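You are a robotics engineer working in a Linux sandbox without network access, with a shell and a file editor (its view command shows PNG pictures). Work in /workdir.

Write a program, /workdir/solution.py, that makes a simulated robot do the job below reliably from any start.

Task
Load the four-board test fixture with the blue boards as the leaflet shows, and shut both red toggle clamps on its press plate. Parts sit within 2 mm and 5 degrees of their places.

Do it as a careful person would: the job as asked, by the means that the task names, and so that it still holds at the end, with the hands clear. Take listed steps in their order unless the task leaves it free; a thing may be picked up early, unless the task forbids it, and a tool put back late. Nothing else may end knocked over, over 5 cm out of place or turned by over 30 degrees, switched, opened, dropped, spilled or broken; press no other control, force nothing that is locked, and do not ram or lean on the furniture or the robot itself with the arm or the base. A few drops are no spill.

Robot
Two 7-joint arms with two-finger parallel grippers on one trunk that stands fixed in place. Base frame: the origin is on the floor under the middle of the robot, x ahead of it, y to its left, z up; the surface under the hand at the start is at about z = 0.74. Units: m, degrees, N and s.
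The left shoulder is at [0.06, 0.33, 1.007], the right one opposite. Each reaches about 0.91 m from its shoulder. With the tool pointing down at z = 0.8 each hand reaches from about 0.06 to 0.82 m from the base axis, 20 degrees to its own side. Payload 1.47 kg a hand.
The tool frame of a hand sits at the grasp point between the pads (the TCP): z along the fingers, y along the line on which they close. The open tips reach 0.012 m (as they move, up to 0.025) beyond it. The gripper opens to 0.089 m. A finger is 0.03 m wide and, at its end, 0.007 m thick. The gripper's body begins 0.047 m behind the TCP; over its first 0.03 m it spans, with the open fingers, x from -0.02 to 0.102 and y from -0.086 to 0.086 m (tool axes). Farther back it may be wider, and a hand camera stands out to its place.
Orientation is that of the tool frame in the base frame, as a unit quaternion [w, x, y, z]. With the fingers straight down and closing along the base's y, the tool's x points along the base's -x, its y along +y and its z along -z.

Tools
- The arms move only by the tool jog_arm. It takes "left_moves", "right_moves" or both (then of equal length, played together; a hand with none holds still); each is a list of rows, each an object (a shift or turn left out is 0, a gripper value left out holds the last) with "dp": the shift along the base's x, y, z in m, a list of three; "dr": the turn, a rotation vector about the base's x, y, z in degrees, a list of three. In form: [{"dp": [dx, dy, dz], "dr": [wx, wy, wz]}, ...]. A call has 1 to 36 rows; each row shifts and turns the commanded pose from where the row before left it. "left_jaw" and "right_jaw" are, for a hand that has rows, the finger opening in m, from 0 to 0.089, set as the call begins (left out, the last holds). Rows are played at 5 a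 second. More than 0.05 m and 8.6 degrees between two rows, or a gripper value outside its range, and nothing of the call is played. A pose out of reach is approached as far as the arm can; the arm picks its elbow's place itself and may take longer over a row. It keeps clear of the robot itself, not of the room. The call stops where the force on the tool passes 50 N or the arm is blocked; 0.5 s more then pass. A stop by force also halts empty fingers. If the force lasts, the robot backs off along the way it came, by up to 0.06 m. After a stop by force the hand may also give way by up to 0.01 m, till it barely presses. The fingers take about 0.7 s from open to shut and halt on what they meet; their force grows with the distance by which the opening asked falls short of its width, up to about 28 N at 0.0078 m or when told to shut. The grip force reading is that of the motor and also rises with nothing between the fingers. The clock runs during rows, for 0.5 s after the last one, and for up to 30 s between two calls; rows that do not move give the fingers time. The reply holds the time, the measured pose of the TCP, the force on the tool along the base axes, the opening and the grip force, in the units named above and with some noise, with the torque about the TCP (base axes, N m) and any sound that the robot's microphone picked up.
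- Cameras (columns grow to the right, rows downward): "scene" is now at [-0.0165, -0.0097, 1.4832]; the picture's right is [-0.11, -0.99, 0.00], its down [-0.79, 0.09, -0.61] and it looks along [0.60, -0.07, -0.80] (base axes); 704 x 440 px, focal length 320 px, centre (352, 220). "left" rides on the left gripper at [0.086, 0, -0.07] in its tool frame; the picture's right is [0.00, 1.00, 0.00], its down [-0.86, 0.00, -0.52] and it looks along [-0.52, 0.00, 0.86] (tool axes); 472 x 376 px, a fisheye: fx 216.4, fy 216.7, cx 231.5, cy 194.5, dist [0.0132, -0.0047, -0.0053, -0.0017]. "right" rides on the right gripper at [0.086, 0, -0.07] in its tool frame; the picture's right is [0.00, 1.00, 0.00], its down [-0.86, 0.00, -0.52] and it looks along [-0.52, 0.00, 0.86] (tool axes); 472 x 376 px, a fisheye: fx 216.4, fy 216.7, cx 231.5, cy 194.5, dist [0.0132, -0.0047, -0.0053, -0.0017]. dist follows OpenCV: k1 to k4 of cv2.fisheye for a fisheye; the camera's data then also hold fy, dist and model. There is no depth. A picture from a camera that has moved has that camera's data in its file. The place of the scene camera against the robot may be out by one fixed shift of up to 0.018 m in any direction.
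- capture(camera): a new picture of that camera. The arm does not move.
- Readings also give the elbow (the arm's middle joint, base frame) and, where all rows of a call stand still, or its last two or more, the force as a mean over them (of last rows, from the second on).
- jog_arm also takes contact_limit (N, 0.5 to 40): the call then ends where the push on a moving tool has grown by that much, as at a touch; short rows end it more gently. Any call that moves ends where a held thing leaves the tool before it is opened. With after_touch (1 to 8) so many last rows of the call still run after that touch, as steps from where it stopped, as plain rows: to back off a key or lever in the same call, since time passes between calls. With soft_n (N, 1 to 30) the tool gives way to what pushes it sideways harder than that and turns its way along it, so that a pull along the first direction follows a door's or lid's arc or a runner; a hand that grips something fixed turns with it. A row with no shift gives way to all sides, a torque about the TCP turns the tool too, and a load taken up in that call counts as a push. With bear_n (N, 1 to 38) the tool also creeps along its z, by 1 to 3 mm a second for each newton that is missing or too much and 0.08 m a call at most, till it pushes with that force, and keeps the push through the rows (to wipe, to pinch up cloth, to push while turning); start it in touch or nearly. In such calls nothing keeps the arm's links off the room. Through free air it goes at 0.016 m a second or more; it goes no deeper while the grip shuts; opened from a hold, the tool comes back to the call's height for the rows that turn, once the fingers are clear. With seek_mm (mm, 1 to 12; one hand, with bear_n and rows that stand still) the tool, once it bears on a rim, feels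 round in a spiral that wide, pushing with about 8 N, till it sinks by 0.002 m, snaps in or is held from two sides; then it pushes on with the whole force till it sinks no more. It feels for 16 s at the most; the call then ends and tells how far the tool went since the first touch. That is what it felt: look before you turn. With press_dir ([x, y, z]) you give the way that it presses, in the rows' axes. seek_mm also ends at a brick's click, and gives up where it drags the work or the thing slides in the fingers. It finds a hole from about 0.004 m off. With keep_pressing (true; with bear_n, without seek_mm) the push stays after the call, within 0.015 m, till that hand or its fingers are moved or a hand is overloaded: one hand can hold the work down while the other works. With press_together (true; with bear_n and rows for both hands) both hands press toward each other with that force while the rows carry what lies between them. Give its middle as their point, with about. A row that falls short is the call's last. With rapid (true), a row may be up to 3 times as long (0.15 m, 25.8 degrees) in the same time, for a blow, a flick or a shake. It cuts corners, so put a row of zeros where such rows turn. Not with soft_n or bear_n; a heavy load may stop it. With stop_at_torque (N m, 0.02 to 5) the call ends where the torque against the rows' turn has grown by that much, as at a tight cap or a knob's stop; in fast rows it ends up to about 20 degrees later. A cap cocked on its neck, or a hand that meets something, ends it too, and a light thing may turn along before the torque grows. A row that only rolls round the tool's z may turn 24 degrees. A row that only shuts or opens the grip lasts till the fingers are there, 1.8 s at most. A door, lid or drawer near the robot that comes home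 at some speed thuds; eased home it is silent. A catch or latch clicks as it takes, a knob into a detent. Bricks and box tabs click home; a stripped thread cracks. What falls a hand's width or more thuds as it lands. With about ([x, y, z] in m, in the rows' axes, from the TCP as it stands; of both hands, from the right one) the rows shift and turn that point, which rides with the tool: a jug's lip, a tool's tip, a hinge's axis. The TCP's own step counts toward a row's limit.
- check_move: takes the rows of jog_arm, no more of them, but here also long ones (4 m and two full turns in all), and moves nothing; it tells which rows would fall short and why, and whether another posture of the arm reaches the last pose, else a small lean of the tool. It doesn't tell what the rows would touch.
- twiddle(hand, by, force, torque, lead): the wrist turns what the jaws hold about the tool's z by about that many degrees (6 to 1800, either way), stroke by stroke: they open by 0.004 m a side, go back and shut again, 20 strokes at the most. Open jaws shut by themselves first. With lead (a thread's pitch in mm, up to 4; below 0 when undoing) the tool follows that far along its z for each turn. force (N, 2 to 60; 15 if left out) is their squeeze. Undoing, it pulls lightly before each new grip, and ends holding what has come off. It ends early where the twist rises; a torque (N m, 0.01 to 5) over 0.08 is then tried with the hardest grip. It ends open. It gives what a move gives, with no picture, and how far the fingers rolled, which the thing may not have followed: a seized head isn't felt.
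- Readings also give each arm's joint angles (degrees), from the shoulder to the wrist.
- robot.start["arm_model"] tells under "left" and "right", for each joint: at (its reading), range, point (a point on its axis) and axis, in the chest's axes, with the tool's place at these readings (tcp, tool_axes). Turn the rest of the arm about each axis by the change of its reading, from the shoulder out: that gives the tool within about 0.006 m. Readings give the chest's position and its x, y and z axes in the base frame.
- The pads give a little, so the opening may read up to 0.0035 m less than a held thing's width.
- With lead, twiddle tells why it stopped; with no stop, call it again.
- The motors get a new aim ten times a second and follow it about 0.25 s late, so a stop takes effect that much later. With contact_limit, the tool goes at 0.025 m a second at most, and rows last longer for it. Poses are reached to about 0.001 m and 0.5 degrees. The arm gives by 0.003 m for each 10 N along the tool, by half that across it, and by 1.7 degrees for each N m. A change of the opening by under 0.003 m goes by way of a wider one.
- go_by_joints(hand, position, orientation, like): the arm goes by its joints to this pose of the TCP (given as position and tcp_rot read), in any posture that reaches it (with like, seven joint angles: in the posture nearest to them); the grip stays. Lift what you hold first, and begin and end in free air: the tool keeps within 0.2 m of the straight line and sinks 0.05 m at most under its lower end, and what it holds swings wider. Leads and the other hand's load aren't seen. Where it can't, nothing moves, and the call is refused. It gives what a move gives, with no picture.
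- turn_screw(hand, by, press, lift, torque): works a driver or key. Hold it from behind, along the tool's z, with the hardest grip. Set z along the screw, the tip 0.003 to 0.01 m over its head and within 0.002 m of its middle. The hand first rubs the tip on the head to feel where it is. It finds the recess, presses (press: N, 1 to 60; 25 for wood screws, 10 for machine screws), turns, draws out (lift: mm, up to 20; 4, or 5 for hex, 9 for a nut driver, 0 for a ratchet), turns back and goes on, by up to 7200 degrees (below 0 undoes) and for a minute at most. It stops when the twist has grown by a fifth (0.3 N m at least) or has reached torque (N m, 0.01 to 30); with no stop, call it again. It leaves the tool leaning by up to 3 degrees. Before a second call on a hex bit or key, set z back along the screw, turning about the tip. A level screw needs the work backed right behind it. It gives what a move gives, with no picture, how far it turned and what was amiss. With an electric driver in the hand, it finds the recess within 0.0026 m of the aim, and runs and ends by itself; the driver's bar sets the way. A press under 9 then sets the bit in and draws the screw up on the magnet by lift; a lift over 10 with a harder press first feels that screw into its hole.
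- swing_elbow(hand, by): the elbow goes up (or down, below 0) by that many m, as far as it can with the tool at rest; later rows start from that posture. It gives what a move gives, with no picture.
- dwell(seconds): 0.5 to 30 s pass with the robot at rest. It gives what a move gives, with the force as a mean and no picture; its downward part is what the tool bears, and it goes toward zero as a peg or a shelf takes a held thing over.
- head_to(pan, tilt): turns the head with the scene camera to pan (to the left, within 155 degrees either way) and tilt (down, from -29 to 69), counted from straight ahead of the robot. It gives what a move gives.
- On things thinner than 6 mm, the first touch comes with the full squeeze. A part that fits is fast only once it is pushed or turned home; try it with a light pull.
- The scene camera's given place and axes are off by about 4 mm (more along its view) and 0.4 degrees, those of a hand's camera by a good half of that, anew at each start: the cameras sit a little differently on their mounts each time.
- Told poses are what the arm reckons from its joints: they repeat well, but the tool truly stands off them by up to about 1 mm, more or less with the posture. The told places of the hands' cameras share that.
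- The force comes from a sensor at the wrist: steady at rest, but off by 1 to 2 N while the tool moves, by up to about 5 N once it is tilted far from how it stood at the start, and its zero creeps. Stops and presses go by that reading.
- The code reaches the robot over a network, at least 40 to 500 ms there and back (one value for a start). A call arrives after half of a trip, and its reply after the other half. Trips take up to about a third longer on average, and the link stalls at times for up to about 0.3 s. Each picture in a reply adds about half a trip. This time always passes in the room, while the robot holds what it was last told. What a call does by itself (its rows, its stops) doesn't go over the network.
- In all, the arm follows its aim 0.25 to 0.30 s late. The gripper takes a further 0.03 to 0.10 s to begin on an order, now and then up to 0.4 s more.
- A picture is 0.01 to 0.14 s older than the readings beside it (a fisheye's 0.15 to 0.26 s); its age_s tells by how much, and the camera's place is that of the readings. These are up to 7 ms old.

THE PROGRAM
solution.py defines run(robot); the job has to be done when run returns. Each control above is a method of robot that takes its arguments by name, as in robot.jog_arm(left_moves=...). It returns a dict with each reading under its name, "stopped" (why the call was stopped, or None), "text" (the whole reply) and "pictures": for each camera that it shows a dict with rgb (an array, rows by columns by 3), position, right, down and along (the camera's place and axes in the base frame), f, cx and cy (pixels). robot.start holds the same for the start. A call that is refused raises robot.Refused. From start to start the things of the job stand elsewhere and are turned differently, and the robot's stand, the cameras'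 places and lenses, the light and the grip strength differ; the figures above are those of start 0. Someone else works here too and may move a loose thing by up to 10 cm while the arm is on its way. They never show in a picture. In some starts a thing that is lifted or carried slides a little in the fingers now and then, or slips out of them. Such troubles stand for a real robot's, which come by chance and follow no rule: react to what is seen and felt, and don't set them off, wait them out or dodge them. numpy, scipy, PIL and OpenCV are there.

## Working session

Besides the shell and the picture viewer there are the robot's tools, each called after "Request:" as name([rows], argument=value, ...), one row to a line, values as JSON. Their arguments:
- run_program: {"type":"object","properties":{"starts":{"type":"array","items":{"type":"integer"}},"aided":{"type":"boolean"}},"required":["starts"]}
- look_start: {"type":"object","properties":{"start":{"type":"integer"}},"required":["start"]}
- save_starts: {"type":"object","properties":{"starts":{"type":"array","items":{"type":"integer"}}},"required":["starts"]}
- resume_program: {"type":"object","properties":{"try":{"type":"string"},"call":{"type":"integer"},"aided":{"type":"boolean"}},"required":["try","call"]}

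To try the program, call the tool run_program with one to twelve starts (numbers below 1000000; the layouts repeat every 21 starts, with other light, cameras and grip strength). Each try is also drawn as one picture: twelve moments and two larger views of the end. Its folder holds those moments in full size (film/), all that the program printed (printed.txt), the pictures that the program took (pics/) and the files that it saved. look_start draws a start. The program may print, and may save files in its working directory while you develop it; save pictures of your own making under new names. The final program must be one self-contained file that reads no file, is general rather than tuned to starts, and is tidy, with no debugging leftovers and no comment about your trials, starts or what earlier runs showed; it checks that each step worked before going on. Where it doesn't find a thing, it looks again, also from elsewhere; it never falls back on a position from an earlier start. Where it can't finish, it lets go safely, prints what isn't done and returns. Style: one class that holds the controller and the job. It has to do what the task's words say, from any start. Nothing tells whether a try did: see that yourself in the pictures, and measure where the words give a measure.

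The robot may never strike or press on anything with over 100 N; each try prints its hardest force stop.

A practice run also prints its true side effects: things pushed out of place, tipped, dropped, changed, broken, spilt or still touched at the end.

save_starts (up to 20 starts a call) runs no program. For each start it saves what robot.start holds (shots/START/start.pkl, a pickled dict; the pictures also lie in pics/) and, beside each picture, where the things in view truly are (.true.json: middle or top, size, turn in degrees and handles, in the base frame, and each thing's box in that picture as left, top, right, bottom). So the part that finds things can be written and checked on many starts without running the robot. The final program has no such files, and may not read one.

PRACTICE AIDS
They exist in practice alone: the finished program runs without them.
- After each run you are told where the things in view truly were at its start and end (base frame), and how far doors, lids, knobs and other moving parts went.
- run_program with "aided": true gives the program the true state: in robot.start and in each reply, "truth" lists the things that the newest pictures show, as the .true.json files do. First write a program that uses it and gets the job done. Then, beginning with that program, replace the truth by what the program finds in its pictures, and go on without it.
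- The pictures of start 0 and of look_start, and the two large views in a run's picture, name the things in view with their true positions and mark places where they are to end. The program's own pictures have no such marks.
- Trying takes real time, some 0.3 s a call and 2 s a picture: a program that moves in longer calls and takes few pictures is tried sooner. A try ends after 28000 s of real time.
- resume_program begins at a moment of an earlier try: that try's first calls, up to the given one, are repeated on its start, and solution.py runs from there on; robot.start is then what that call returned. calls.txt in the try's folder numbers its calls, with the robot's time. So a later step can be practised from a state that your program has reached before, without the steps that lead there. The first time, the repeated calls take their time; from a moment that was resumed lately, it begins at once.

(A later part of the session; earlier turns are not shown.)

View /workdir/pics/m.png

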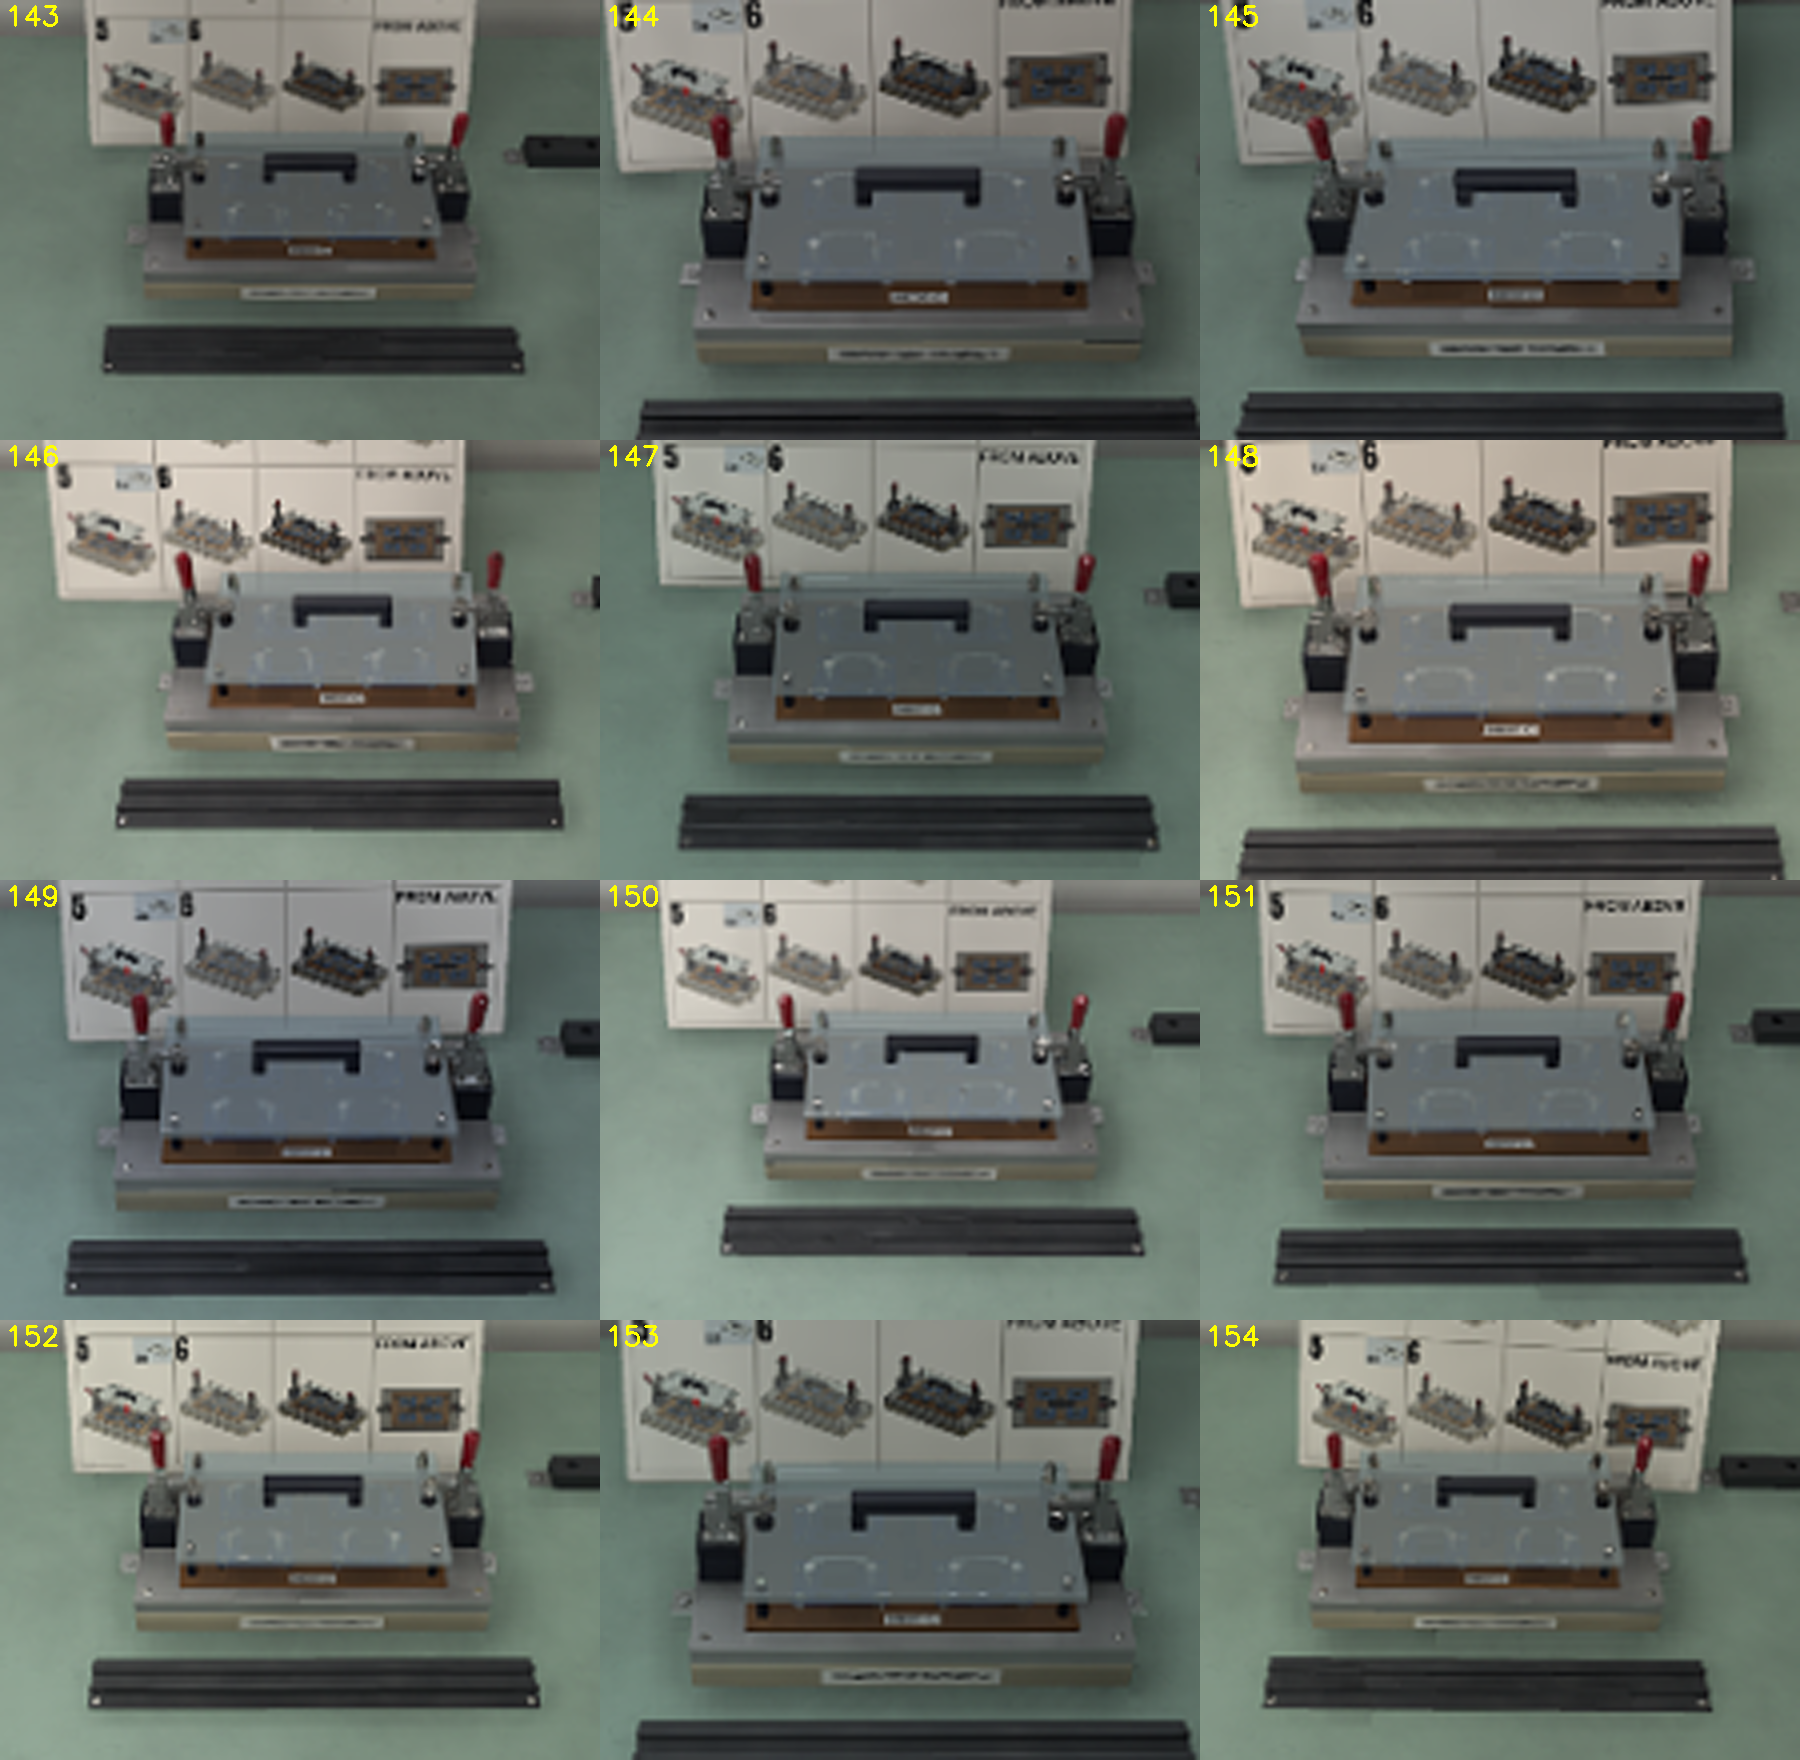

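Request:
run_program(starts=[155,156,157,158,159,160,161,162,163,164,165,166])

```text
start 155: the program ran to its end; ended at 502 s after 178 calls; force stops 0; side effects: none; picture: runs/031_start155/film.png
truly, at the start (base frame, m): guide post middle [0.808, -0.325, 0.78], turned 90.0 degrees; guide post middle [0.808, -0.375, 0.78], turned 90.0 degrees; probe nest middle [0.685, 0.342, 0.752], turned -132.0 degrees; timer board middle [0.549, 0.062, 0.758], turned 21.0 degrees; timer board middle [0.47, -0.047, 0.749], turned 0.0 degrees; timer board middle [0.57, -0.175, 0.756], turned -109.0 degrees; timer board middle [0.486, -0.216, 0.75], turned 114.0 degrees; press plate middle [0.616, -0.442, 0.772], turned 72.0 degrees; second clamp bar middle [0.688, -0.188, 0.871], turned to 88.0 degrees (shut 0.0, open 88.0); second toggle clamp middle [0.688, -0.227, 0.854], turned to 58.0 degrees (shut 0.0, open 58.0); first clamp bar middle [0.688, 0.088, 0.871], turned to 88.0 degrees (shut 0.0, open 88.0); first toggle clamp middle [0.688, 0.128, 0.854], turned to 58.0 degrees (shut 0.0, open 58.0)
truly, at the end (base frame, m): guide post middle [0.74, 0.056, 0.801], turned 134.0 degrees; probe nest middle [0.688, -0.05, 0.794], turned -90.0 degrees; timer board middle [0.718, -0.102, 0.802], turned -90.0 degrees; timer board middle [0.657, 0.002, 0.802], turned -90.0 degrees; timer board middle [0.719, 0.002, 0.802], turned -90.0 degrees; timer board middle [0.657, -0.102, 0.802], turned -90.0 degrees; press plate middle [0.689, -0.05, 0.819], turned -90.0 degrees; second toggle clamp middle [0.688, -0.185, 0.877], turned to -0.0 degrees (shut 0.0, open 58.0)
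truly, parts that move: second clamp bar turns from 0 (shut) to 88 (open) degrees: 88 at the start, 0 to 88 on the way, 0 at the end; second toggle clamp turns from 0 (shut) to 58 (open) degrees: 58 at the start, -0 to 58 on the way, -0 at the end; first clamp bar turns from 0 (shut) to 88 (open) degrees: 88 at the start, 0 to 88 on the way, 0 at the end; first toggle clamp turns from 0 (shut) to 58 (open) degrees: 58 at the start, -0 to 58 on the way, -0 at the end
Trouble: the board slipped out of the fingers.
The fixture is loaded and both clamps are shut.

start 156: the program ran to its end; ended at 474 s after 209 calls; force stops 0; side effects: none; picture: runs/031_start156/film.png
truly, at the start (base frame, m): guide post middle [0.808, -0.375, 0.78], turned 90.0 degrees; guide post middle [0.808, -0.425, 0.78], turned 90.0 degrees; probe nest middle [0.556, 0.28, 0.752], turned 132.0 degrees; timer board middle [0.475, 0.02, 0.749], turned 62.0 degrees; timer board middle [0.561, -0.241, 0.757], turned -127.0 degrees; timer board middle [0.428, -0.117, 0.749], turned 106.0 degrees; timer board middle [0.485, -0.333, 0.749], turned 159.0 degrees; press plate middle [0.668, -0.442, 0.772], turned 91.0 degrees; first clamp bar middle [0.688, 0.038, 0.871], turned to 88.0 degrees (shut 0.0, open 88.0); first toggle clamp middle [0.688, 0.078, 0.854], turned to 58.0 degrees (shut 0.0, open 58.0); second clamp bar middle [0.688, -0.238, 0.871], turned to 88.0 degrees (shut 0.0, open 88.0); second toggle clamp middle [0.688, -0.277, 0.854], turned to 58.0 degrees (shut 0.0, open 58.0)
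truly, at the end (base frame, m): guide post middle [0.74, 0.006, 0.8], turned 150.0 degrees; guide post middle [0.74, -0.206, 0.8], turned 86.0 degrees; probe nest middle [0.688, -0.101, 0.794], turned -90.0 degrees; timer board middle [0.718, -0.153, 0.802], turned -90.0 degrees; timer board middle [0.718, -0.049, 0.802], turned -90.0 degrees; timer board middle [0.656, -0.048, 0.802], turned -90.0 degrees; timer board middle [0.656, -0.152, 0.802], turned -90.0 degrees; press plate middle [0.688, -0.1, 0.819], turned -90.0 degrees; second toggle clamp middle [0.688, -0.235, 0.877], turned to -0.0 degrees (shut 0.0, open 58.0); second clamp bar middle [0.688, -0.213, 0.835], turned to 0.0 degrees (shut 0.0, open 88.0)
truly, parts that move: first clamp bar turns from 0 (shut) to 88 (open) degrees: 88 at the start, 0 to 88 on the way, 0 at the end; first toggle clamp turns from 0 (shut) to 58 (open) degrees: 58 at the start, -0 to 58 on the way, -0 at the end; second clamp bar turns from 0 (shut) to 88 (open) degrees: 88 at the start, 0 to 88 on the way, 0 at the end; second toggle clamp turns from 0 (shut) to 58 (open) degrees: 58 at the start, -0 to 58 on the way, -0 at the end
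Trouble: the board slipped out of the fingers.
Trouble: the press plate slipped out of the fingers.
The fixture is loaded and both clamps are shut.

start 157: the program ran to its end; ended at 446 s after 187 calls; force stops 0; side effects: none; picture: runs/031_start157/film.png
truly, at the start (base frame, m): guide post middle [0.758, -0.175, 0.78], turned 90.0 degrees; guide post middle [0.758, -0.225, 0.78], turned 90.0 degrees; probe nest middle [0.679, 0.496, 0.752], turned -52.0 degrees; timer board middle [0.377, 0.183, 0.749], turned 159.0 degrees; timer board middle [0.476, 0.353, 0.749], turned -14.0 degrees; timer board middle [0.517, 0.047, 0.755], turned -90.0 degrees; timer board middle [0.476, 0.163, 0.757], turned 114.0 degrees; press plate middle [0.542, -0.226, 0.772], turned -29.0 degrees; second clamp bar middle [0.638, -0.038, 0.871], turned to 88.0 degrees (shut 0.0, open 88.0); second toggle clamp middle [0.638, -0.077, 0.854], turned to 58.0 degrees (shut 0.0, open 58.0); first clamp bar middle [0.638, 0.238, 0.871], turned to 88.0 degrees (shut 0.0, open 88.0); first toggle clamp middle [0.638, 0.277, 0.854], turned to 58.0 degrees (shut 0.0, open 58.0)
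truly, at the end (base frame, m): guide post middle [0.69, 0.206, 0.8], turned 90.0 degrees; probe nest middle [0.639, 0.1, 0.794], turned -90.0 degrees; timer board middle [0.607, 0.152, 0.802], turned -90.0 degrees; timer board middle [0.67, 0.152, 0.802], turned -90.0 degrees; timer board middle [0.608, 0.048, 0.802], turned -90.0 degrees; timer board middle [0.67, 0.048, 0.802], turned -90.0 degrees; press plate middle [0.638, 0.1, 0.819], turned -90.0 degrees; first toggle clamp middle [0.638, 0.235, 0.877], turned to -0.0 degrees (shut 0.0, open 58.0); first clamp bar middle [0.638, 0.213, 0.835], turned to 0.0 degrees (shut 0.0, open 88.0)
truly, parts that move: second clamp bar turns from 0 (shut) to 88 (open) degrees: 88 at the start, 0 to 88 on the way, 0 at the end; second toggle clamp turns from 0 (shut) to 58 (open) degrees: 58 at the start, -0 to 58 on the way, -0 at the end; first clamp bar turns from 0 (shut) to 88 (open) degrees: 88 at the start, 0 to 88 on the way, 0 at the end; first toggle clamp turns from 0 (shut) to 58 (open) degrees: 58 at the start, -0 to 58 on the way, -0 at the end
The fixture is loaded and both clamps are shut.

start 158: the program ran to its end; ended at 411 s after 182 calls; force stops 0; side effects: none; picture: runs/031_start158/film.png
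truly, at the start (base frame, m): guide post middle [0.758, -0.225, 0.78], turned 90.0 degrees; guide post middle [0.758, -0.275, 0.78], turned 90.0 degrees; probe nest middle [0.494, 0.437, 0.752], turned -87.0 degrees; timer board middle [0.376, 0.02, 0.749], turned 102.0 degrees; timer board middle [0.493, 0.226, 0.758], turned 128.0 degrees; timer board middle [0.673, -0.176, 0.749], turned 9.0 degrees; timer board middle [0.406, -0.085, 0.749], turned 166.0 degrees; press plate middle [0.42, -0.278, 0.772], turned 66.0 degrees; first clamp bar middle [0.638, 0.188, 0.871], turned to 88.0 degrees (shut 0.0, open 88.0); first toggle clamp middle [0.638, 0.227, 0.854], turned to 58.0 degrees (shut 0.0, open 58.0); second clamp bar middle [0.638, -0.088, 0.871], turned to 88.0 degrees (shut 0.0, open 88.0); second toggle clamp middle [0.638, -0.127, 0.854], turned to 58.0 degrees (shut 0.0, open 58.0)
truly, at the end (base frame, m): guide post middle [0.69, 0.156, 0.801], turned 105.0 degrees; guide post middle [0.69, -0.056, 0.8], turned 105.0 degrees; probe nest middle [0.638, 0.05, 0.794], turned -90.0 degrees; timer board middle [0.606, 0.102, 0.802], turned -90.0 degrees; timer board middle [0.607, -0.002, 0.802], turned -90.0 degrees; timer board middle [0.668, -0.002, 0.802], turned -90.0 degrees; timer board middle [0.668, 0.103, 0.802], turned -90.0 degrees; press plate middle [0.639, 0.05, 0.819], turned -90.0 degrees; first toggle clamp middle [0.638, 0.185, 0.877], turned to -0.0 degrees (shut 0.0, open 58.0); first clamp bar middle [0.638, 0.163, 0.835], turned to 0.0 degrees (shut 0.0, open 88.0); second toggle clamp middle [0.638, -0.085, 0.877], turned to -0.0 degrees (shut 0.0, open 58.0)
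truly, parts that move: first clamp bar turns from 0 (shut) to 88 (open) degrees: 88 at the start, 0 to 88 on the way, 0 at the end; first toggle clamp turns from 0 (shut) to 58 (open) degrees: 58 at the start, -0 to 58 on the way, -0 at the end; second clamp bar turns from 0 (shut) to 88 (open) degrees: 88 at the start, 0 to 88 on the way, 0 at the end; second toggle clamp turns from 0 (shut) to 58 (open) degrees: 58 at the start, -0 to 58 on the way, -0 at the end
The fixture is loaded and both clamps are shut.

start 159: the program ran to its end; ended at 418 s after 198 calls; force stops 0; side effects: none; picture: runs/031_start159/film.png
truly, at the start (base frame, m): guide post middle [0.758, -0.275, 0.78], turned 90.0 degrees; guide post middle [0.758, -0.325, 0.78], turned 90.0 degrees; probe nest middle [0.491, 0.325, 0.752], turned 149.0 degrees; timer board middle [0.412, 0.133, 0.749], turned 120.0 degrees; timer board middle [0.364, -0.061, 0.749], turned -76.0 degrees; timer board middle [0.497, 0.036, 0.758], turned -105.0 degrees; timer board middle [0.436, -0.072, 0.749], turned 91.0 degrees; press plate middle [0.562, -0.342, 0.772], turned -167.0 degrees; second clamp bar middle [0.638, -0.138, 0.871], turned to 88.0 degrees (shut 0.0, open 88.0); first clamp bar middle [0.638, 0.138, 0.871], turned to 88.0 degrees (shut 0.0, open 88.0); second toggle clamp middle [0.638, -0.177, 0.854], turned to 58.0 degrees (shut 0.0, open 58.0); first toggle clamp middle [0.638, 0.178, 0.854], turned to 58.0 degrees (shut 0.0, open 58.0)
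truly, at the end (base frame, m): guide post middle [0.69, 0.106, 0.801], turned 103.0 degrees; probe nest middle [0.637, 0.0, 0.794], turned -90.0 degrees; timer board middle [0.668, -0.052, 0.802], turned -90.0 degrees; timer board middle [0.606, -0.052, 0.802], turned -90.0 degrees; timer board middle [0.668, 0.051, 0.802], turned -90.0 degrees; timer board middle [0.606, 0.051, 0.802], turned -90.0 degrees; press plate middle [0.638, 0.0, 0.819], turned -90.0 degrees; first toggle clamp middle [0.638, 0.135, 0.877], turned to -0.0 degrees (shut 0.0, open 58.0); second toggle clamp middle [0.638, -0.135, 0.877], turned to -0.0 degrees (shut 0.0, open 58.0); first clamp bar middle [0.638, 0.113, 0.835], turned to 0.0 degrees (shut 0.0, open 88.0); second clamp bar middle [0.638, -0.113, 0.835], turned to 0.0 degrees (shut 0.0, open 88.0)
truly, parts that move: second clamp bar turns from 0 (shut) to 88 (open) degrees: 88 at the start, 0 to 88 on the way, 0 at the end; first clamp bar turns from 0 (shut) to 88 (open) degrees: 88 at the start, 0 to 88 on the way, 0 at the end; second toggle clamp turns from 0 (shut) to 58 (open) degrees: 58 at the start, -0 to 58 on the way, -0 at the end; first toggle clamp turns from 0 (shut) to 58 (open) degrees: 58 at the start, -0 to 58 on the way, -0 at the end
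Trouble: the board was not seen to sit right.
The fixture is loaded and both clamps are shut.

start 160: the program ran to its end; ended at 501 s after 202 calls; force stops 18, the hardest at 72 N; side effects: none; picture: runs/031_start160/film.png
truly, at the start (base frame, m): guide post middle [0.758, -0.325, 0.78], turned 90.0 degrees; guide post middle [0.758, -0.375, 0.78], turned 90.0 degrees; probe nest middle [0.649, 0.328, 0.752], turned -10.0 degrees; timer board middle [0.369, -0.008, 0.749], turned 162.0 degrees; timer board middle [0.493, -0.137, 0.758], turned 11.0 degrees; timer board middle [0.462, -0.23, 0.755], turned -10.0 degrees; timer board middle [0.396, -0.151, 0.749], turned -89.0 degrees; press plate middle [0.542, -0.428, 0.772], turned 62.0 degrees; second clamp bar middle [0.638, -0.188, 0.871], turned to 88.0 degrees (shut 0.0, open 88.0); second toggle clamp middle [0.638, -0.227, 0.854], turned to 58.0 degrees (shut 0.0, open 58.0); first clamp bar middle [0.638, 0.088, 0.871], turned to 88.0 degrees (shut 0.0, open 88.0); first toggle clamp middle [0.638, 0.128, 0.854], turned to 58.0 degrees (shut 0.0, open 58.0)
truly, at the end (base frame, m): guide post middle [0.69, 0.056, 0.8], turned 147.0 degrees; guide post middle [0.69, -0.156, 0.8], turned 79.0 degrees; probe nest middle [0.638, -0.049, 0.794], turned -90.0 degrees; timer board middle [0.669, 0.003, 0.802], turned -90.0 degrees; timer board middle [0.608, -0.101, 0.802], turned -90.0 degrees; timer board middle [0.669, -0.101, 0.802], turned -90.0 degrees; timer board middle [0.607, 0.002, 0.802], turned -90.0 degrees; press plate middle [0.593, -0.505, 0.772], turned 57.0 degrees; second toggle clamp middle [0.638, -0.227, 0.854], turned to 58.0 degrees (shut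 0.0, open 58.0); second clamp bar middle [0.638, -0.188, 0.871], turned to 88.0 degrees (shut 0.0, open 88.0); first toggle clamp middle [0.638, 0.128, 0.854], turned to 58.0 degrees (shut 0.0, open 58.0); first clamp bar middle [0.638, 0.088, 0.871], turned to 88.0 degrees (shut 0.0, open 88.0)
truly, parts that move: second clamp bar turns from 0 (shut) to 88 (open) degrees: 88 at the start, 88 to 88 on the way, 88 at the end; second toggle clamp turns from 0 (shut) to 58 (open) degrees: 58 at the start, 58 to 58 on the way, 58 at the end; first clamp bar turns from 0 (shut) to 88 (open) degrees: 88 at the start, 88 to 88 on the way, 88 at the end; first toggle clamp turns from 0 (shut) to 58 (open) degrees: 58 at the start, 58 to 58 on the way, 58 at the end
ere: stopped in row 7 (right hand): the force on the tool passed its limit at 54 N (the readings are from after the stop); the commanded pose is now the measured one.
Trouble: the right hand did not get there: stopped in row 7 (right hand): the force on the tool passed its limit at 72 N (the readings are from after the stop); the commanded pose is now the measured one.
Trouble: the right hand did not get there: stopped in row 7 (right hand): the force on the tool passed its limit at 55 N (the readings are from after the stop); the commanded pose is now the measured one.
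Trouble: the right hand did not get there: stopped in row 7 (right hand): the force on the tool passed its limit at 55 N (the readings are from after the stop); the commanded pose is now the measured one.
Trouble: the right hand did not get there: stopped in row 7 (right hand): the force on the tool passed its limit at 70 N (the readings are from after the stop); the commanded pose is now the measured one.
Trouble: the right hand did not get there: stopped in row 7 (right hand): the force on the tool passed its limit at 55 N (the readings are from after the stop); the commanded pose is now the measured one.
Trouble: the right hand did not get there: stopped in row 7 (right hand): the force on the tool passed its limit at 67 N (the readings are from after the stop); the commanded pose is now the measured one.
Trouble: the right hand did not get there: stopped in row 7 (right hand): the force on the tool passed its limit at 69 N (the readings are from after the stop); the commanded pose is now the measured one.
Trouble: the right hand did not get there: stopped in row 7 (right hand): the force on the tool passed its limit at 54 N (the readings are from after the stop); the commanded pose is now the measured one.
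Trouble: the right hand did not get there: stopped in row 7 (right hand): the force on the tool passed its limit at 71 N (the readings are from after the stop); the commanded pose is now the measured one.
Trouble: the right hand did not get there: stopped in row 7 (right hand): the force on the tool passed its limit at 68 N (the readings are from after the stop); the commanded pose is now the measured one.
Trouble: the right hand did not get there: stopped in row 7 (right hand): the force on the tool passed its limit at 66 N (the readings are from after the stop); the commanded pose is now the measured one.
Not done: press plate not in place; left clamp not shut; right clamp not shut

start 161: the program ran to its end; ended at 467 s after 235 calls; force stops 0; side effects: none; picture: runs/031_start161/film.png
truly, at the start (base frame, m): guide post middle [0.808, -0.225, 0.78], turned 90.0 degrees; guide post middle [0.808, -0.275, 0.78], turned 90.0 degrees; probe nest middle [0.667, 0.375, 0.752], turned 93.0 degrees; timer board middle [0.543, 0.2, 0.758], turned -90.0 degrees; timer board middle [0.41, -0.005, 0.749], turned 149.0 degrees; timer board middle [0.549, 0.052, 0.758], turned 47.0 degrees; timer board middle [0.526, -0.088, 0.757], turned 77.0 degrees; press plate middle [0.559, -0.271, 0.772], turned -29.0 degrees; first clamp bar middle [0.688, 0.188, 0.871], turned to 88.0 degrees (shut 0.0, open 88.0); first toggle clamp middle [0.688, 0.227, 0.854], turned to 58.0 degrees (shut 0.0, open 58.0); second clamp bar middle [0.688, -0.088, 0.871], turned to 88.0 degrees (shut 0.0, open 88.0); second toggle clamp middle [0.688, -0.127, 0.854], turned to 58.0 degrees (shut 0.0, open 58.0)
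truly, at the end (base frame, m): guide post middle [0.74, 0.156, 0.8], turned 104.0 degrees; probe nest middle [0.688, 0.051, 0.794], turned -90.0 degrees; timer board middle [0.719, 0.103, 0.802], turned -90.0 degrees; timer board middle [0.657, 0.103, 0.802], turned -90.0 degrees; timer board middle [0.656, 0.0, 0.802], turned -90.0 degrees; timer board middle [0.718, -0.001, 0.802], turned -90.0 degrees; press plate middle [0.688, 0.049, 0.819], turned -90.0 degrees; first toggle clamp middle [0.688, 0.185, 0.877], turned to -0.0 degrees (shut 0.0, open 58.0)
truly, parts that move: first clamp bar turns from 0 (shut) to 88 (open) degrees: 88 at the start, 0 to 88 on the way, 0 at the end; first toggle clamp turns from 0 (shut) to 58 (open) degrees: 58 at the start, -0 to 58 on the way, -0 at the end; second clamp bar turns from 0 (shut) to 88 (open) degrees: 88 at the start, 0 to 88 on the way, 0 at the end; second toggle clamp turns from 0 (shut) to 58 (open) degrees: 58 at the start, -0 to 58 on the way, -0 at the end
Trouble: the press plate is no longer where it was.
The fixture is loaded and both clamps are shut.

start 162: the program ran to its end; ended at 404 s after 184 calls; force stops 0; side effects: none; picture: runs/031_start162/film.png
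truly, at the start (base frame, m): guide post middle [0.808, -0.275, 0.78], turned 90.0 degrees; guide post middle [0.808, -0.325, 0.78], turned 90.0 degrees; probe nest middle [0.549, 0.376, 0.752], turned 114.0 degrees; timer board middle [0.498, 0.117, 0.754], turned -122.0 degrees; timer board middle [0.719, 0.242, 0.749], turned -61.0 degrees; timer board middle [0.549, -0.136, 0.758], turned 14.0 degrees; timer board middle [0.421, -0.107, 0.749], turned -119.0 degrees; press plate middle [0.477, -0.309, 0.772], turned 161.0 degrees; first clamp bar middle [0.688, 0.138, 0.871], turned to 88.0 degrees (shut 0.0, open 88.0); first toggle clamp middle [0.688, 0.178, 0.854], turned to 58.0 degrees (shut 0.0, open 58.0); second clamp bar middle [0.688, -0.138, 0.871], turned to 88.0 degrees (shut 0.0, open 88.0); second toggle clamp middle [0.688, -0.177, 0.854], turned to 58.0 degrees (shut 0.0, open 58.0)
truly, at the end (base frame, m): guide post middle [0.74, -0.106, 0.801], turned 90.0 degrees; guide post middle [0.74, 0.106, 0.8], turned 120.0 degrees; probe nest middle [0.688, 0.0, 0.794], turned -90.0 degrees; timer board middle [0.657, -0.052, 0.802], turned -90.0 degrees; timer board middle [0.719, 0.052, 0.802], turned -90.0 degrees; timer board middle [0.719, -0.052, 0.802], turned -90.0 degrees; timer board middle [0.657, 0.052, 0.802], turned -90.0 degrees; press plate middle [0.687, 0.0, 0.819], turned -90.0 degrees; first toggle clamp middle [0.688, 0.135, 0.877], turned to -0.0 degrees (shut 0.0, open 58.0); second toggle clamp middle [0.688, -0.135, 0.877], turned to -0.0 degrees (shut 0.0, open 58.0)
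truly, parts that move: first clamp bar turns from 0 (shut) to 88 (open) degrees: 88 at the start, 0 to 88 on the way, 0 at the end; first toggle clamp turns from 0 (shut) to 58 (open) degrees: 58 at the start, -0 to 58 on the way, -0 at the end; second clamp bar turns from 0 (shut) to 88 (open) degrees: 88 at the start, 0 to 88 on the way, 0 at the end; second toggle clamp turns from 0 (shut) to 58 (open) degrees: 58 at the start, -0 to 58 on the way, -0 at the end
Trouble: the press plate is no longer where it was.
The fixture is loaded and both clamps are shut.

start 163: the program ran to its end; ended at 565 s after 238 calls; force stops 0; side effects: none; picture: runs/031_start163/film.png
truly, at the start (base frame, m): guide post middle [0.758, -0.175, 0.78], turned 90.0 degrees; guide post middle [0.758, -0.225, 0.78], turned 90.0 degrees; probe nest middle [0.666, 0.471, 0.752], turned -98.0 degrees; timer board middle [0.418, 0.354, 0.749], turned -34.0 degrees; timer board middle [0.449, 0.032, 0.754], turned -68.0 degrees; timer board middle [0.354, 0.025, 0.749], turned -2.0 degrees; timer board middle [0.476, 0.167, 0.757], turned -158.0 degrees; press plate middle [0.577, -0.276, 0.772], turned 160.0 degrees; second clamp bar middle [0.638, -0.038, 0.871], turned to 88.0 degrees (shut 0.0, open 88.0); second toggle clamp middle [0.638, -0.077, 0.854], turned to 58.0 degrees (shut 0.0, open 58.0); first clamp bar middle [0.638, 0.238, 0.871], turned to 88.0 degrees (shut 0.0, open 88.0); first toggle clamp middle [0.638, 0.278, 0.854], turned to 58.0 degrees (shut 0.0, open 58.0)
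truly, at the end (base frame, m): guide post middle [0.69, 0.206, 0.8], turned 105.0 degrees; probe nest middle [0.638, 0.1, 0.794], turned -90.0 degrees; timer board middle [0.607, 0.048, 0.802], turned -90.0 degrees; timer board middle [0.607, 0.152, 0.802], turned -91.0 degrees; timer board middle [0.669, 0.152, 0.802], turned -90.0 degrees; timer board middle [0.67, 0.048, 0.802], turned -89.0 degrees; press plate middle [0.638, 0.1, 0.819], turned -90.0 degrees; first toggle clamp middle [0.638, 0.235, 0.877], turned to -0.0 degrees (shut 0.0, open 58.0); first clamp bar middle [0.638, 0.213, 0.835], turned to 0.0 degrees (shut 0.0, open 88.0)
truly, parts that move: second clamp bar turns from 0 (shut) to 88 (open) degrees: 88 at the start, 0 to 88 on the way, 0 at the end; second toggle clamp turns from 0 (shut) to 58 (open) degrees: 58 at the start, -0 to 58 on the way, -0 at the end; first clamp bar turns from 0 (shut) to 88 (open) degrees: 88 at the start, 0 to 88 on the way, 0 at the end; first toggle clamp turns from 0 (shut) to 58 (open) degrees: 58 at the start, -0 to 58 on the way, -0 at the end
Trouble: the guide post slipped out of the fingers.
Trouble: the board slipped out of the fingers.
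The fixture is loaded and both clamps are shut.

start 164: the program ran to its end; ended at 483 s after 191 calls; force stops 0; side effects: none; picture: runs/031_start164/film.png
truly, at the start (base frame, m): guide post middle [0.808, -0.375, 0.78], turned 90.0 degrees; guide post middle [0.808, -0.425, 0.78], turned 90.0 degrees; probe nest middle [0.687, 0.184, 0.752], turned 4.0 degrees; timer board middle [0.458, 0.05, 0.749], turned 164.0 degrees; timer board middle [0.547, -0.038, 0.758], turned 52.0 degrees; timer board middle [0.554, -0.183, 0.758], turned -122.0 degrees; timer board middle [0.418, -0.139, 0.749], turned -66.0 degrees; press plate middle [0.596, -0.363, 0.772], turned 162.0 degrees; first toggle clamp middle [0.688, 0.078, 0.854], turned to 58.0 degrees (shut 0.0, open 58.0); first clamp bar middle [0.688, 0.038, 0.871], turned to 88.0 degrees (shut 0.0, open 88.0); second clamp bar middle [0.688, -0.238, 0.871], turned to 88.0 degrees (shut 0.0, open 88.0); second toggle clamp middle [0.688, -0.277, 0.854], turned to 58.0 degrees (shut 0.0, open 58.0)
truly, at the end (base frame, m): guide post middle [0.74, 0.006, 0.801], turned 149.0 degrees; probe nest middle [0.689, -0.1, 0.794], turned -90.0 degrees; timer board middle [0.719, -0.152, 0.802], turned -90.0 degrees; timer board middle [0.72, -0.049, 0.802], turned -90.0 degrees; timer board middle [0.657, -0.152, 0.802], turned -90.0 degrees; timer board middle [0.658, -0.049, 0.802], turned -90.0 degrees; press plate middle [0.689, -0.1, 0.819], turned -90.0 degrees; second toggle clamp middle [0.688, -0.235, 0.877], turned to -0.0 degrees (shut 0.0, open 58.0); second clamp bar middle [0.688, -0.213, 0.835], turned to 0.0 degrees (shut 0.0, open 88.0)
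truly, parts that move: first toggle clamp turns from 0 (shut) to 58 (open) degrees: 58 at the start, -0 to 58 on the way, -0 at the end; first clamp bar turns from 0 (shut) to 88 (open) degrees: 88 at the start, 0 to 88 on the way, 0 at the end; second clamp bar turns from 0 (shut) to 88 (open) degrees: 88 at the start, 0 to 88 on the way, 0 at the end; second toggle clamp turns from 0 (shut) to 58 (open) degrees: 58 at the start, -0 to 58 on the way, -0 at the end
Trouble: the probe nest slipped out of the fingers.
The fixture is loaded and both clamps are shut.

start 165: the program ran to its end; ended at 392 s after 174 calls; force stops 0; side effects: none; picture: runs/031_start165/film.png
truly, at the start (base frame, m): guide post middle [0.758, -0.275, 0.78], turned 90.0 degrees; guide post middle [0.758, -0.325, 0.78], turned 90.0 degrees; probe nest middle [0.532, 0.337, 0.752], turned -32.0 degrees; timer board middle [0.526, 0.091, 0.754], turned -94.0 degrees; timer board middle [0.38, -0.123, 0.749], turned 60.0 degrees; timer board middle [0.394, 0.104, 0.749], turned -53.0 degrees; timer board middle [0.494, -0.124, 0.758], turned -125.0 degrees; press plate middle [0.433, -0.321, 0.772], turned 13.0 degrees; second clamp bar middle [0.638, -0.138, 0.871], turned to 88.0 degrees (shut 0.0, open 88.0); second toggle clamp middle [0.638, -0.177, 0.854], turned to 58.0 degrees (shut 0.0, open 58.0); first clamp bar middle [0.638, 0.138, 0.871], turned to 88.0 degrees (shut 0.0, open 88.0); first toggle clamp middle [0.638, 0.178, 0.854], turned to 58.0 degrees (shut 0.0, open 58.0)
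truly, at the end (base frame, m): guide post middle [0.69, 0.106, 0.801], turned 105.0 degrees; probe nest middle [0.638, 0.0, 0.794], turned -90.0 degrees; timer board middle [0.669, -0.052, 0.802], turned -90.0 degrees; timer board middle [0.606, -0.052, 0.802], turned -90.0 degrees; timer board middle [0.607, 0.052, 0.802], turned -90.0 degrees; timer board middle [0.669, 0.052, 0.802], turned -90.0 degrees; press plate middle [0.638, -0.001, 0.819], turned -90.0 degrees; first toggle clamp middle [0.638, 0.135, 0.877], turned to -0.0 degrees (shut 0.0, open 58.0); second toggle clamp middle [0.638, -0.135, 0.877], turned to -0.0 degrees (shut 0.0, open 58.0); first clamp bar middle [0.638, 0.113, 0.835], turned to 0.0 degrees (shut 0.0, open 88.0); second clamp bar middle [0.638, -0.113, 0.835], turned to 0.0 degrees (shut 0.0, open 88.0)
truly, parts that move: second clamp bar turns from 0 (shut) to 88 (open) degrees: 88 at the start, 0 to 88 on the way, 0 at the end; second toggle clamp turns from 0 (shut) to 58 (open) degrees: 58 at the start, -0 to 58 on the way, -0 at the end; first clamp bar turns from 0 (shut) to 88 (open) degrees: 88 at the start, 0 to 88 on the way, 0 at the end; first toggle clamp turns from 0 (shut) to 58 (open) degrees: 58 at the start, -0 to 58 on the way, -0 at the end
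The fixture is loaded and both clamps are shut.

start 166: the program ran to its end; ended at 532 s after 226 calls; force stops 0; side effects: none; picture: runs/031_start166/film.png
truly, at the start (base frame, m): guide post middle [0.758, -0.175, 0.78], turned 90.0 degrees; guide post middle [0.758, -0.225, 0.78], turned 90.0 degrees; probe nest middle [0.608, 0.447, 0.752], turned 92.0 degrees; timer board middle [0.356, 0.166, 0.749], turned 63.0 degrees; timer board middle [0.476, 0.192, 0.757], turned 84.0 degrees; timer board middle [0.511, 0.013, 0.757], turned -80.0 degrees; timer board middle [0.401, -0.066, 0.749], turned -107.0 degrees; press plate middle [0.546, -0.282, 0.772], turned 140.0 degrees; first toggle clamp middle [0.638, 0.278, 0.854], turned to 58.0 degrees (shut 0.0, open 58.0); first clamp bar middle [0.638, 0.238, 0.871], turned to 88.0 degrees (shut 0.0, open 88.0); second clamp bar middle [0.638, -0.038, 0.871], turned to 88.0 degrees (shut 0.0, open 88.0); second toggle clamp middle [0.638, -0.077, 0.854], turned to 58.0 degrees (shut 0.0, open 58.0)
truly, at the end (base frame, m): guide post middle [0.69, 0.206, 0.801], turned 86.0 degrees; probe nest middle [0.638, 0.1, 0.794], turned -90.0 degrees; timer board middle [0.669, 0.048, 0.802], turned -90.0 degrees; timer board middle [0.607, 0.152, 0.802], turned -90.0 degrees; timer board middle [0.607, 0.047, 0.802], turned -90.0 degrees; timer board middle [0.669, 0.151, 0.802], turned -90.0 degrees; press plate middle [0.637, 0.1, 0.819], turned -90.0 degrees; first toggle clamp middle [0.638, 0.235, 0.877], turned to -0.0 degrees (shut 0.0, open 58.0); first clamp bar middle [0.638, 0.213, 0.835], turned to 0.0 degrees (shut 0.0, open 88.0)
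truly, parts that move: first toggle clamp turns from 0 (shut) to 58 (open) degrees: 58 at the start, -0 to 58 on the way, -0 at the end; first clamp bar turns from 0 (shut) to 88 (open) degrees: 88 at the start, 0 to 88 on the way, 0 at the end; second clamp bar turns from 0 (shut) to 88 (open) degrees: 88 at the start, 0 to 88 on the way, 0 at the end; second toggle clamp turns from 0 (shut) to 58 (open) degrees: 58 at the start, -0 to 58 on the way, -0 at the end
The fixture is loaded and both clamps are shut.
```

```bash
cd /workdir; ls runs/031_start160; cat runs/031_start160/printed.txt | cut -c1-220 | head -80
```

```text
calls.txt
film
film.png
pics
printed.txt
solution.py
Trouble: the board is no longer where it was.
Trouble: the press plate is no longer where it was.
Trouble: the right hand did not get there: stopped in row 7 (right hand): the force on the tool passed its limit at 70 N (the readings are from after the stop); the commanded pose is now the measured one.
Trouble: the right hand did not get there: stopped in row 7 (right hand): the force on the tool passed its limit at 72 N (the readings are from after the stop); the commanded pose is now the measured one.
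Trouble: the right hand did not get there: stopped in row 7 (right hand): the force on the tool passed its limit at 69 N (the readings are from after the stop); the commanded pose is now the measured one.
Trouble: the right hand did not get there: stopped in row 7 (right hand): the force on the tool passed its limit at 56 N (the readings are from after the stop); the commanded pose is now the measured one.
Trouble: the right hand did not get there: stopped in row 7 (right hand): the force on the tool passed its limit at 69 N (the readings are from after the stop); the commanded pose is now the measured one.
Trouble: the right hand did not get there: stopped in row 7 (right hand): the force on the tool passed its limit at 54 N (the readings are from after the stop); the commanded pose is now the measured one.
Trouble: the right hand did not get there: stopped in row 7 (right hand): the force on the tool passed its limit at 54 N (the readings are from after the stop); the commanded pose is now the measured one.
Trouble: the right hand did not get there: stopped in row 7 (right hand): the force on the tool passed its limit at 72 N (the readings are from after the stop); the commanded pose is now the measured one.
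Trouble: the right hand did not get there: stopped in row 7 (right hand): the force on the tool passed its limit at 55 N (the readings are from after the stop); the commanded pose is now the measured one.
Trouble: the right hand did not get there: stopped in row 7 (right hand): the force on the tool passed its limit at 55 N (the readings are from after the stop); the commanded pose is now the measured one.
Trouble: the right hand did not get there: stopped in row 7 (right hand): the force on the tool passed its limit at 70 N (the readings are from after the stop); the commanded pose is now the measured one.
Trouble: the right hand did not get there: stopped in row 7 (right hand): the force on the tool passed its limit at 55 N (the readings are from after the stop); the commanded pose is now the measured one.
Trouble: the right hand did not get there: stopped in row 7 (right hand): the force on the tool passed its limit at 67 N (the readings are from after the stop); the commanded pose is now the measured one.
Trouble: the right hand did not get there: stopped in row 7 (right hand): the force on the tool passed its limit at 69 N (the readings are from after the stop); the commanded pose is now the measured one.
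Trouble: the right hand did not get there: stopped in row 7 (right hand): the force on the tool passed its limit at 54 N (the readings are from after the stop); the commanded pose is now the measured one.
Trouble: the right hand did not get there: stopped in row 7 (right hand): the force on the tool passed its limit at 71 N (the readings are from after the stop); the commanded pose is now the measured one.
Trouble: the right hand did not get there: stopped in row 7 (right hand): the force on the tool passed its limit at 68 N (the readings are from after the stop); the commanded pose is now the measured one.
Trouble: the right hand did not get there: stopped in row 7 (right hand): the force on the tool passed its limit at 66 N (the readings are from after the stop); the commanded pose is now the measured one.
Not done: press plate not in place; left clamp not shut; right clamp not shut
```

```bash
cd /workdir; wc -l runs/031_start160/calls.txt; tail -n 90 runs/031_start160/calls.txt | cut -c1-260
```

```text
202 runs/031_start160/calls.txt
113 308.0 s jog_arm
114 308.5 s capture
115 310.9 s jog_arm
116 311.4 s capture
117 313.2 s jog_arm
118 315.1 s jog_arm
119 315.6 s capture
120 317.6 s jog_arm
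121 319.7 s jog_arm
122 320.1 s capture
123 326.1 s jog_arm
124 329.6 s jog_arm
125 330.0 s capture
126 334.5 s jog_arm
127 335.0 s capture
128 339.0 s jog_arm
129 339.5 s capture
130 343.2 s jog_arm
131 344.8 s jog_arm
132 348.0 s jog_arm
133 354.7 s jog_arm
134 355.2 s capture
135 357.6 s jog_arm
136 358.0 s capture
137 359.8 s jog_arm
138 361.8 s jog_arm
139 362.2 s capture
140 364.2 s jog_arm
141 366.2 s jog_arm
142 366.7 s capture
143 369.1 s jog_arm
144 369.6 s capture
145 375.6 s jog_arm
146 376.0 s capture
147 383.0 s jog_arm
148 383.5 s capture
149 386.9 s jog_arm
150 389.3 s jog_arm
151 389.7 s capture
152 393.1 s jog_arm
153 395.6 s jog_arm
154 396.0 s capture
155 399.4 s jog_arm
156 401.8 s jog_arm
157 402.2 s capture
158 405.5 s jog_arm
159 408.0 s jog_arm
160 408.4 s capture
161 412.0 s jog_arm
162 414.4 s jog_arm
163 414.9 s capture
164 418.4 s jog_arm
165 420.8 s jog_arm
166 421.2 s capture
167 424.8 s jog_arm
168 427.2 s jog_arm
169 427.6 s capture
170 431.0 s jog_arm
171 433.4 s jog_arm
172 433.9 s capture
173 437.3 s jog_arm
174 439.7 s jog_arm
175 440.2 s capture
176 443.7 s jog_arm
177 446.1 s jog_arm
178 446.5 s capture
179 449.9 s jog_arm
180 452.3 s jog_arm
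181 452.8 s capture
182 456.2 s jog_arm
183 458.7 s jog_arm
184 459.1 s capture
185 462.6 s jog_arm
186 465.0 s jog_arm
187 465.5 s capture
188 468.9 s jog_arm
189 471.4 s jog_arm
190 471.9 s capture
191 475.3 s jog_arm
192 477.7 s jog_arm
193 478.2 s capture
194 481.6 s jog_arm
195 484.1 s jog_arm
196 484.5 s capture
197 488.1 s jog_arm
198 490.5 s jog_arm
199 491.0 s capture
200 494.6 s jog_arm
201 499.1 s jog_arm
202 500.8 s go_by_joints
```

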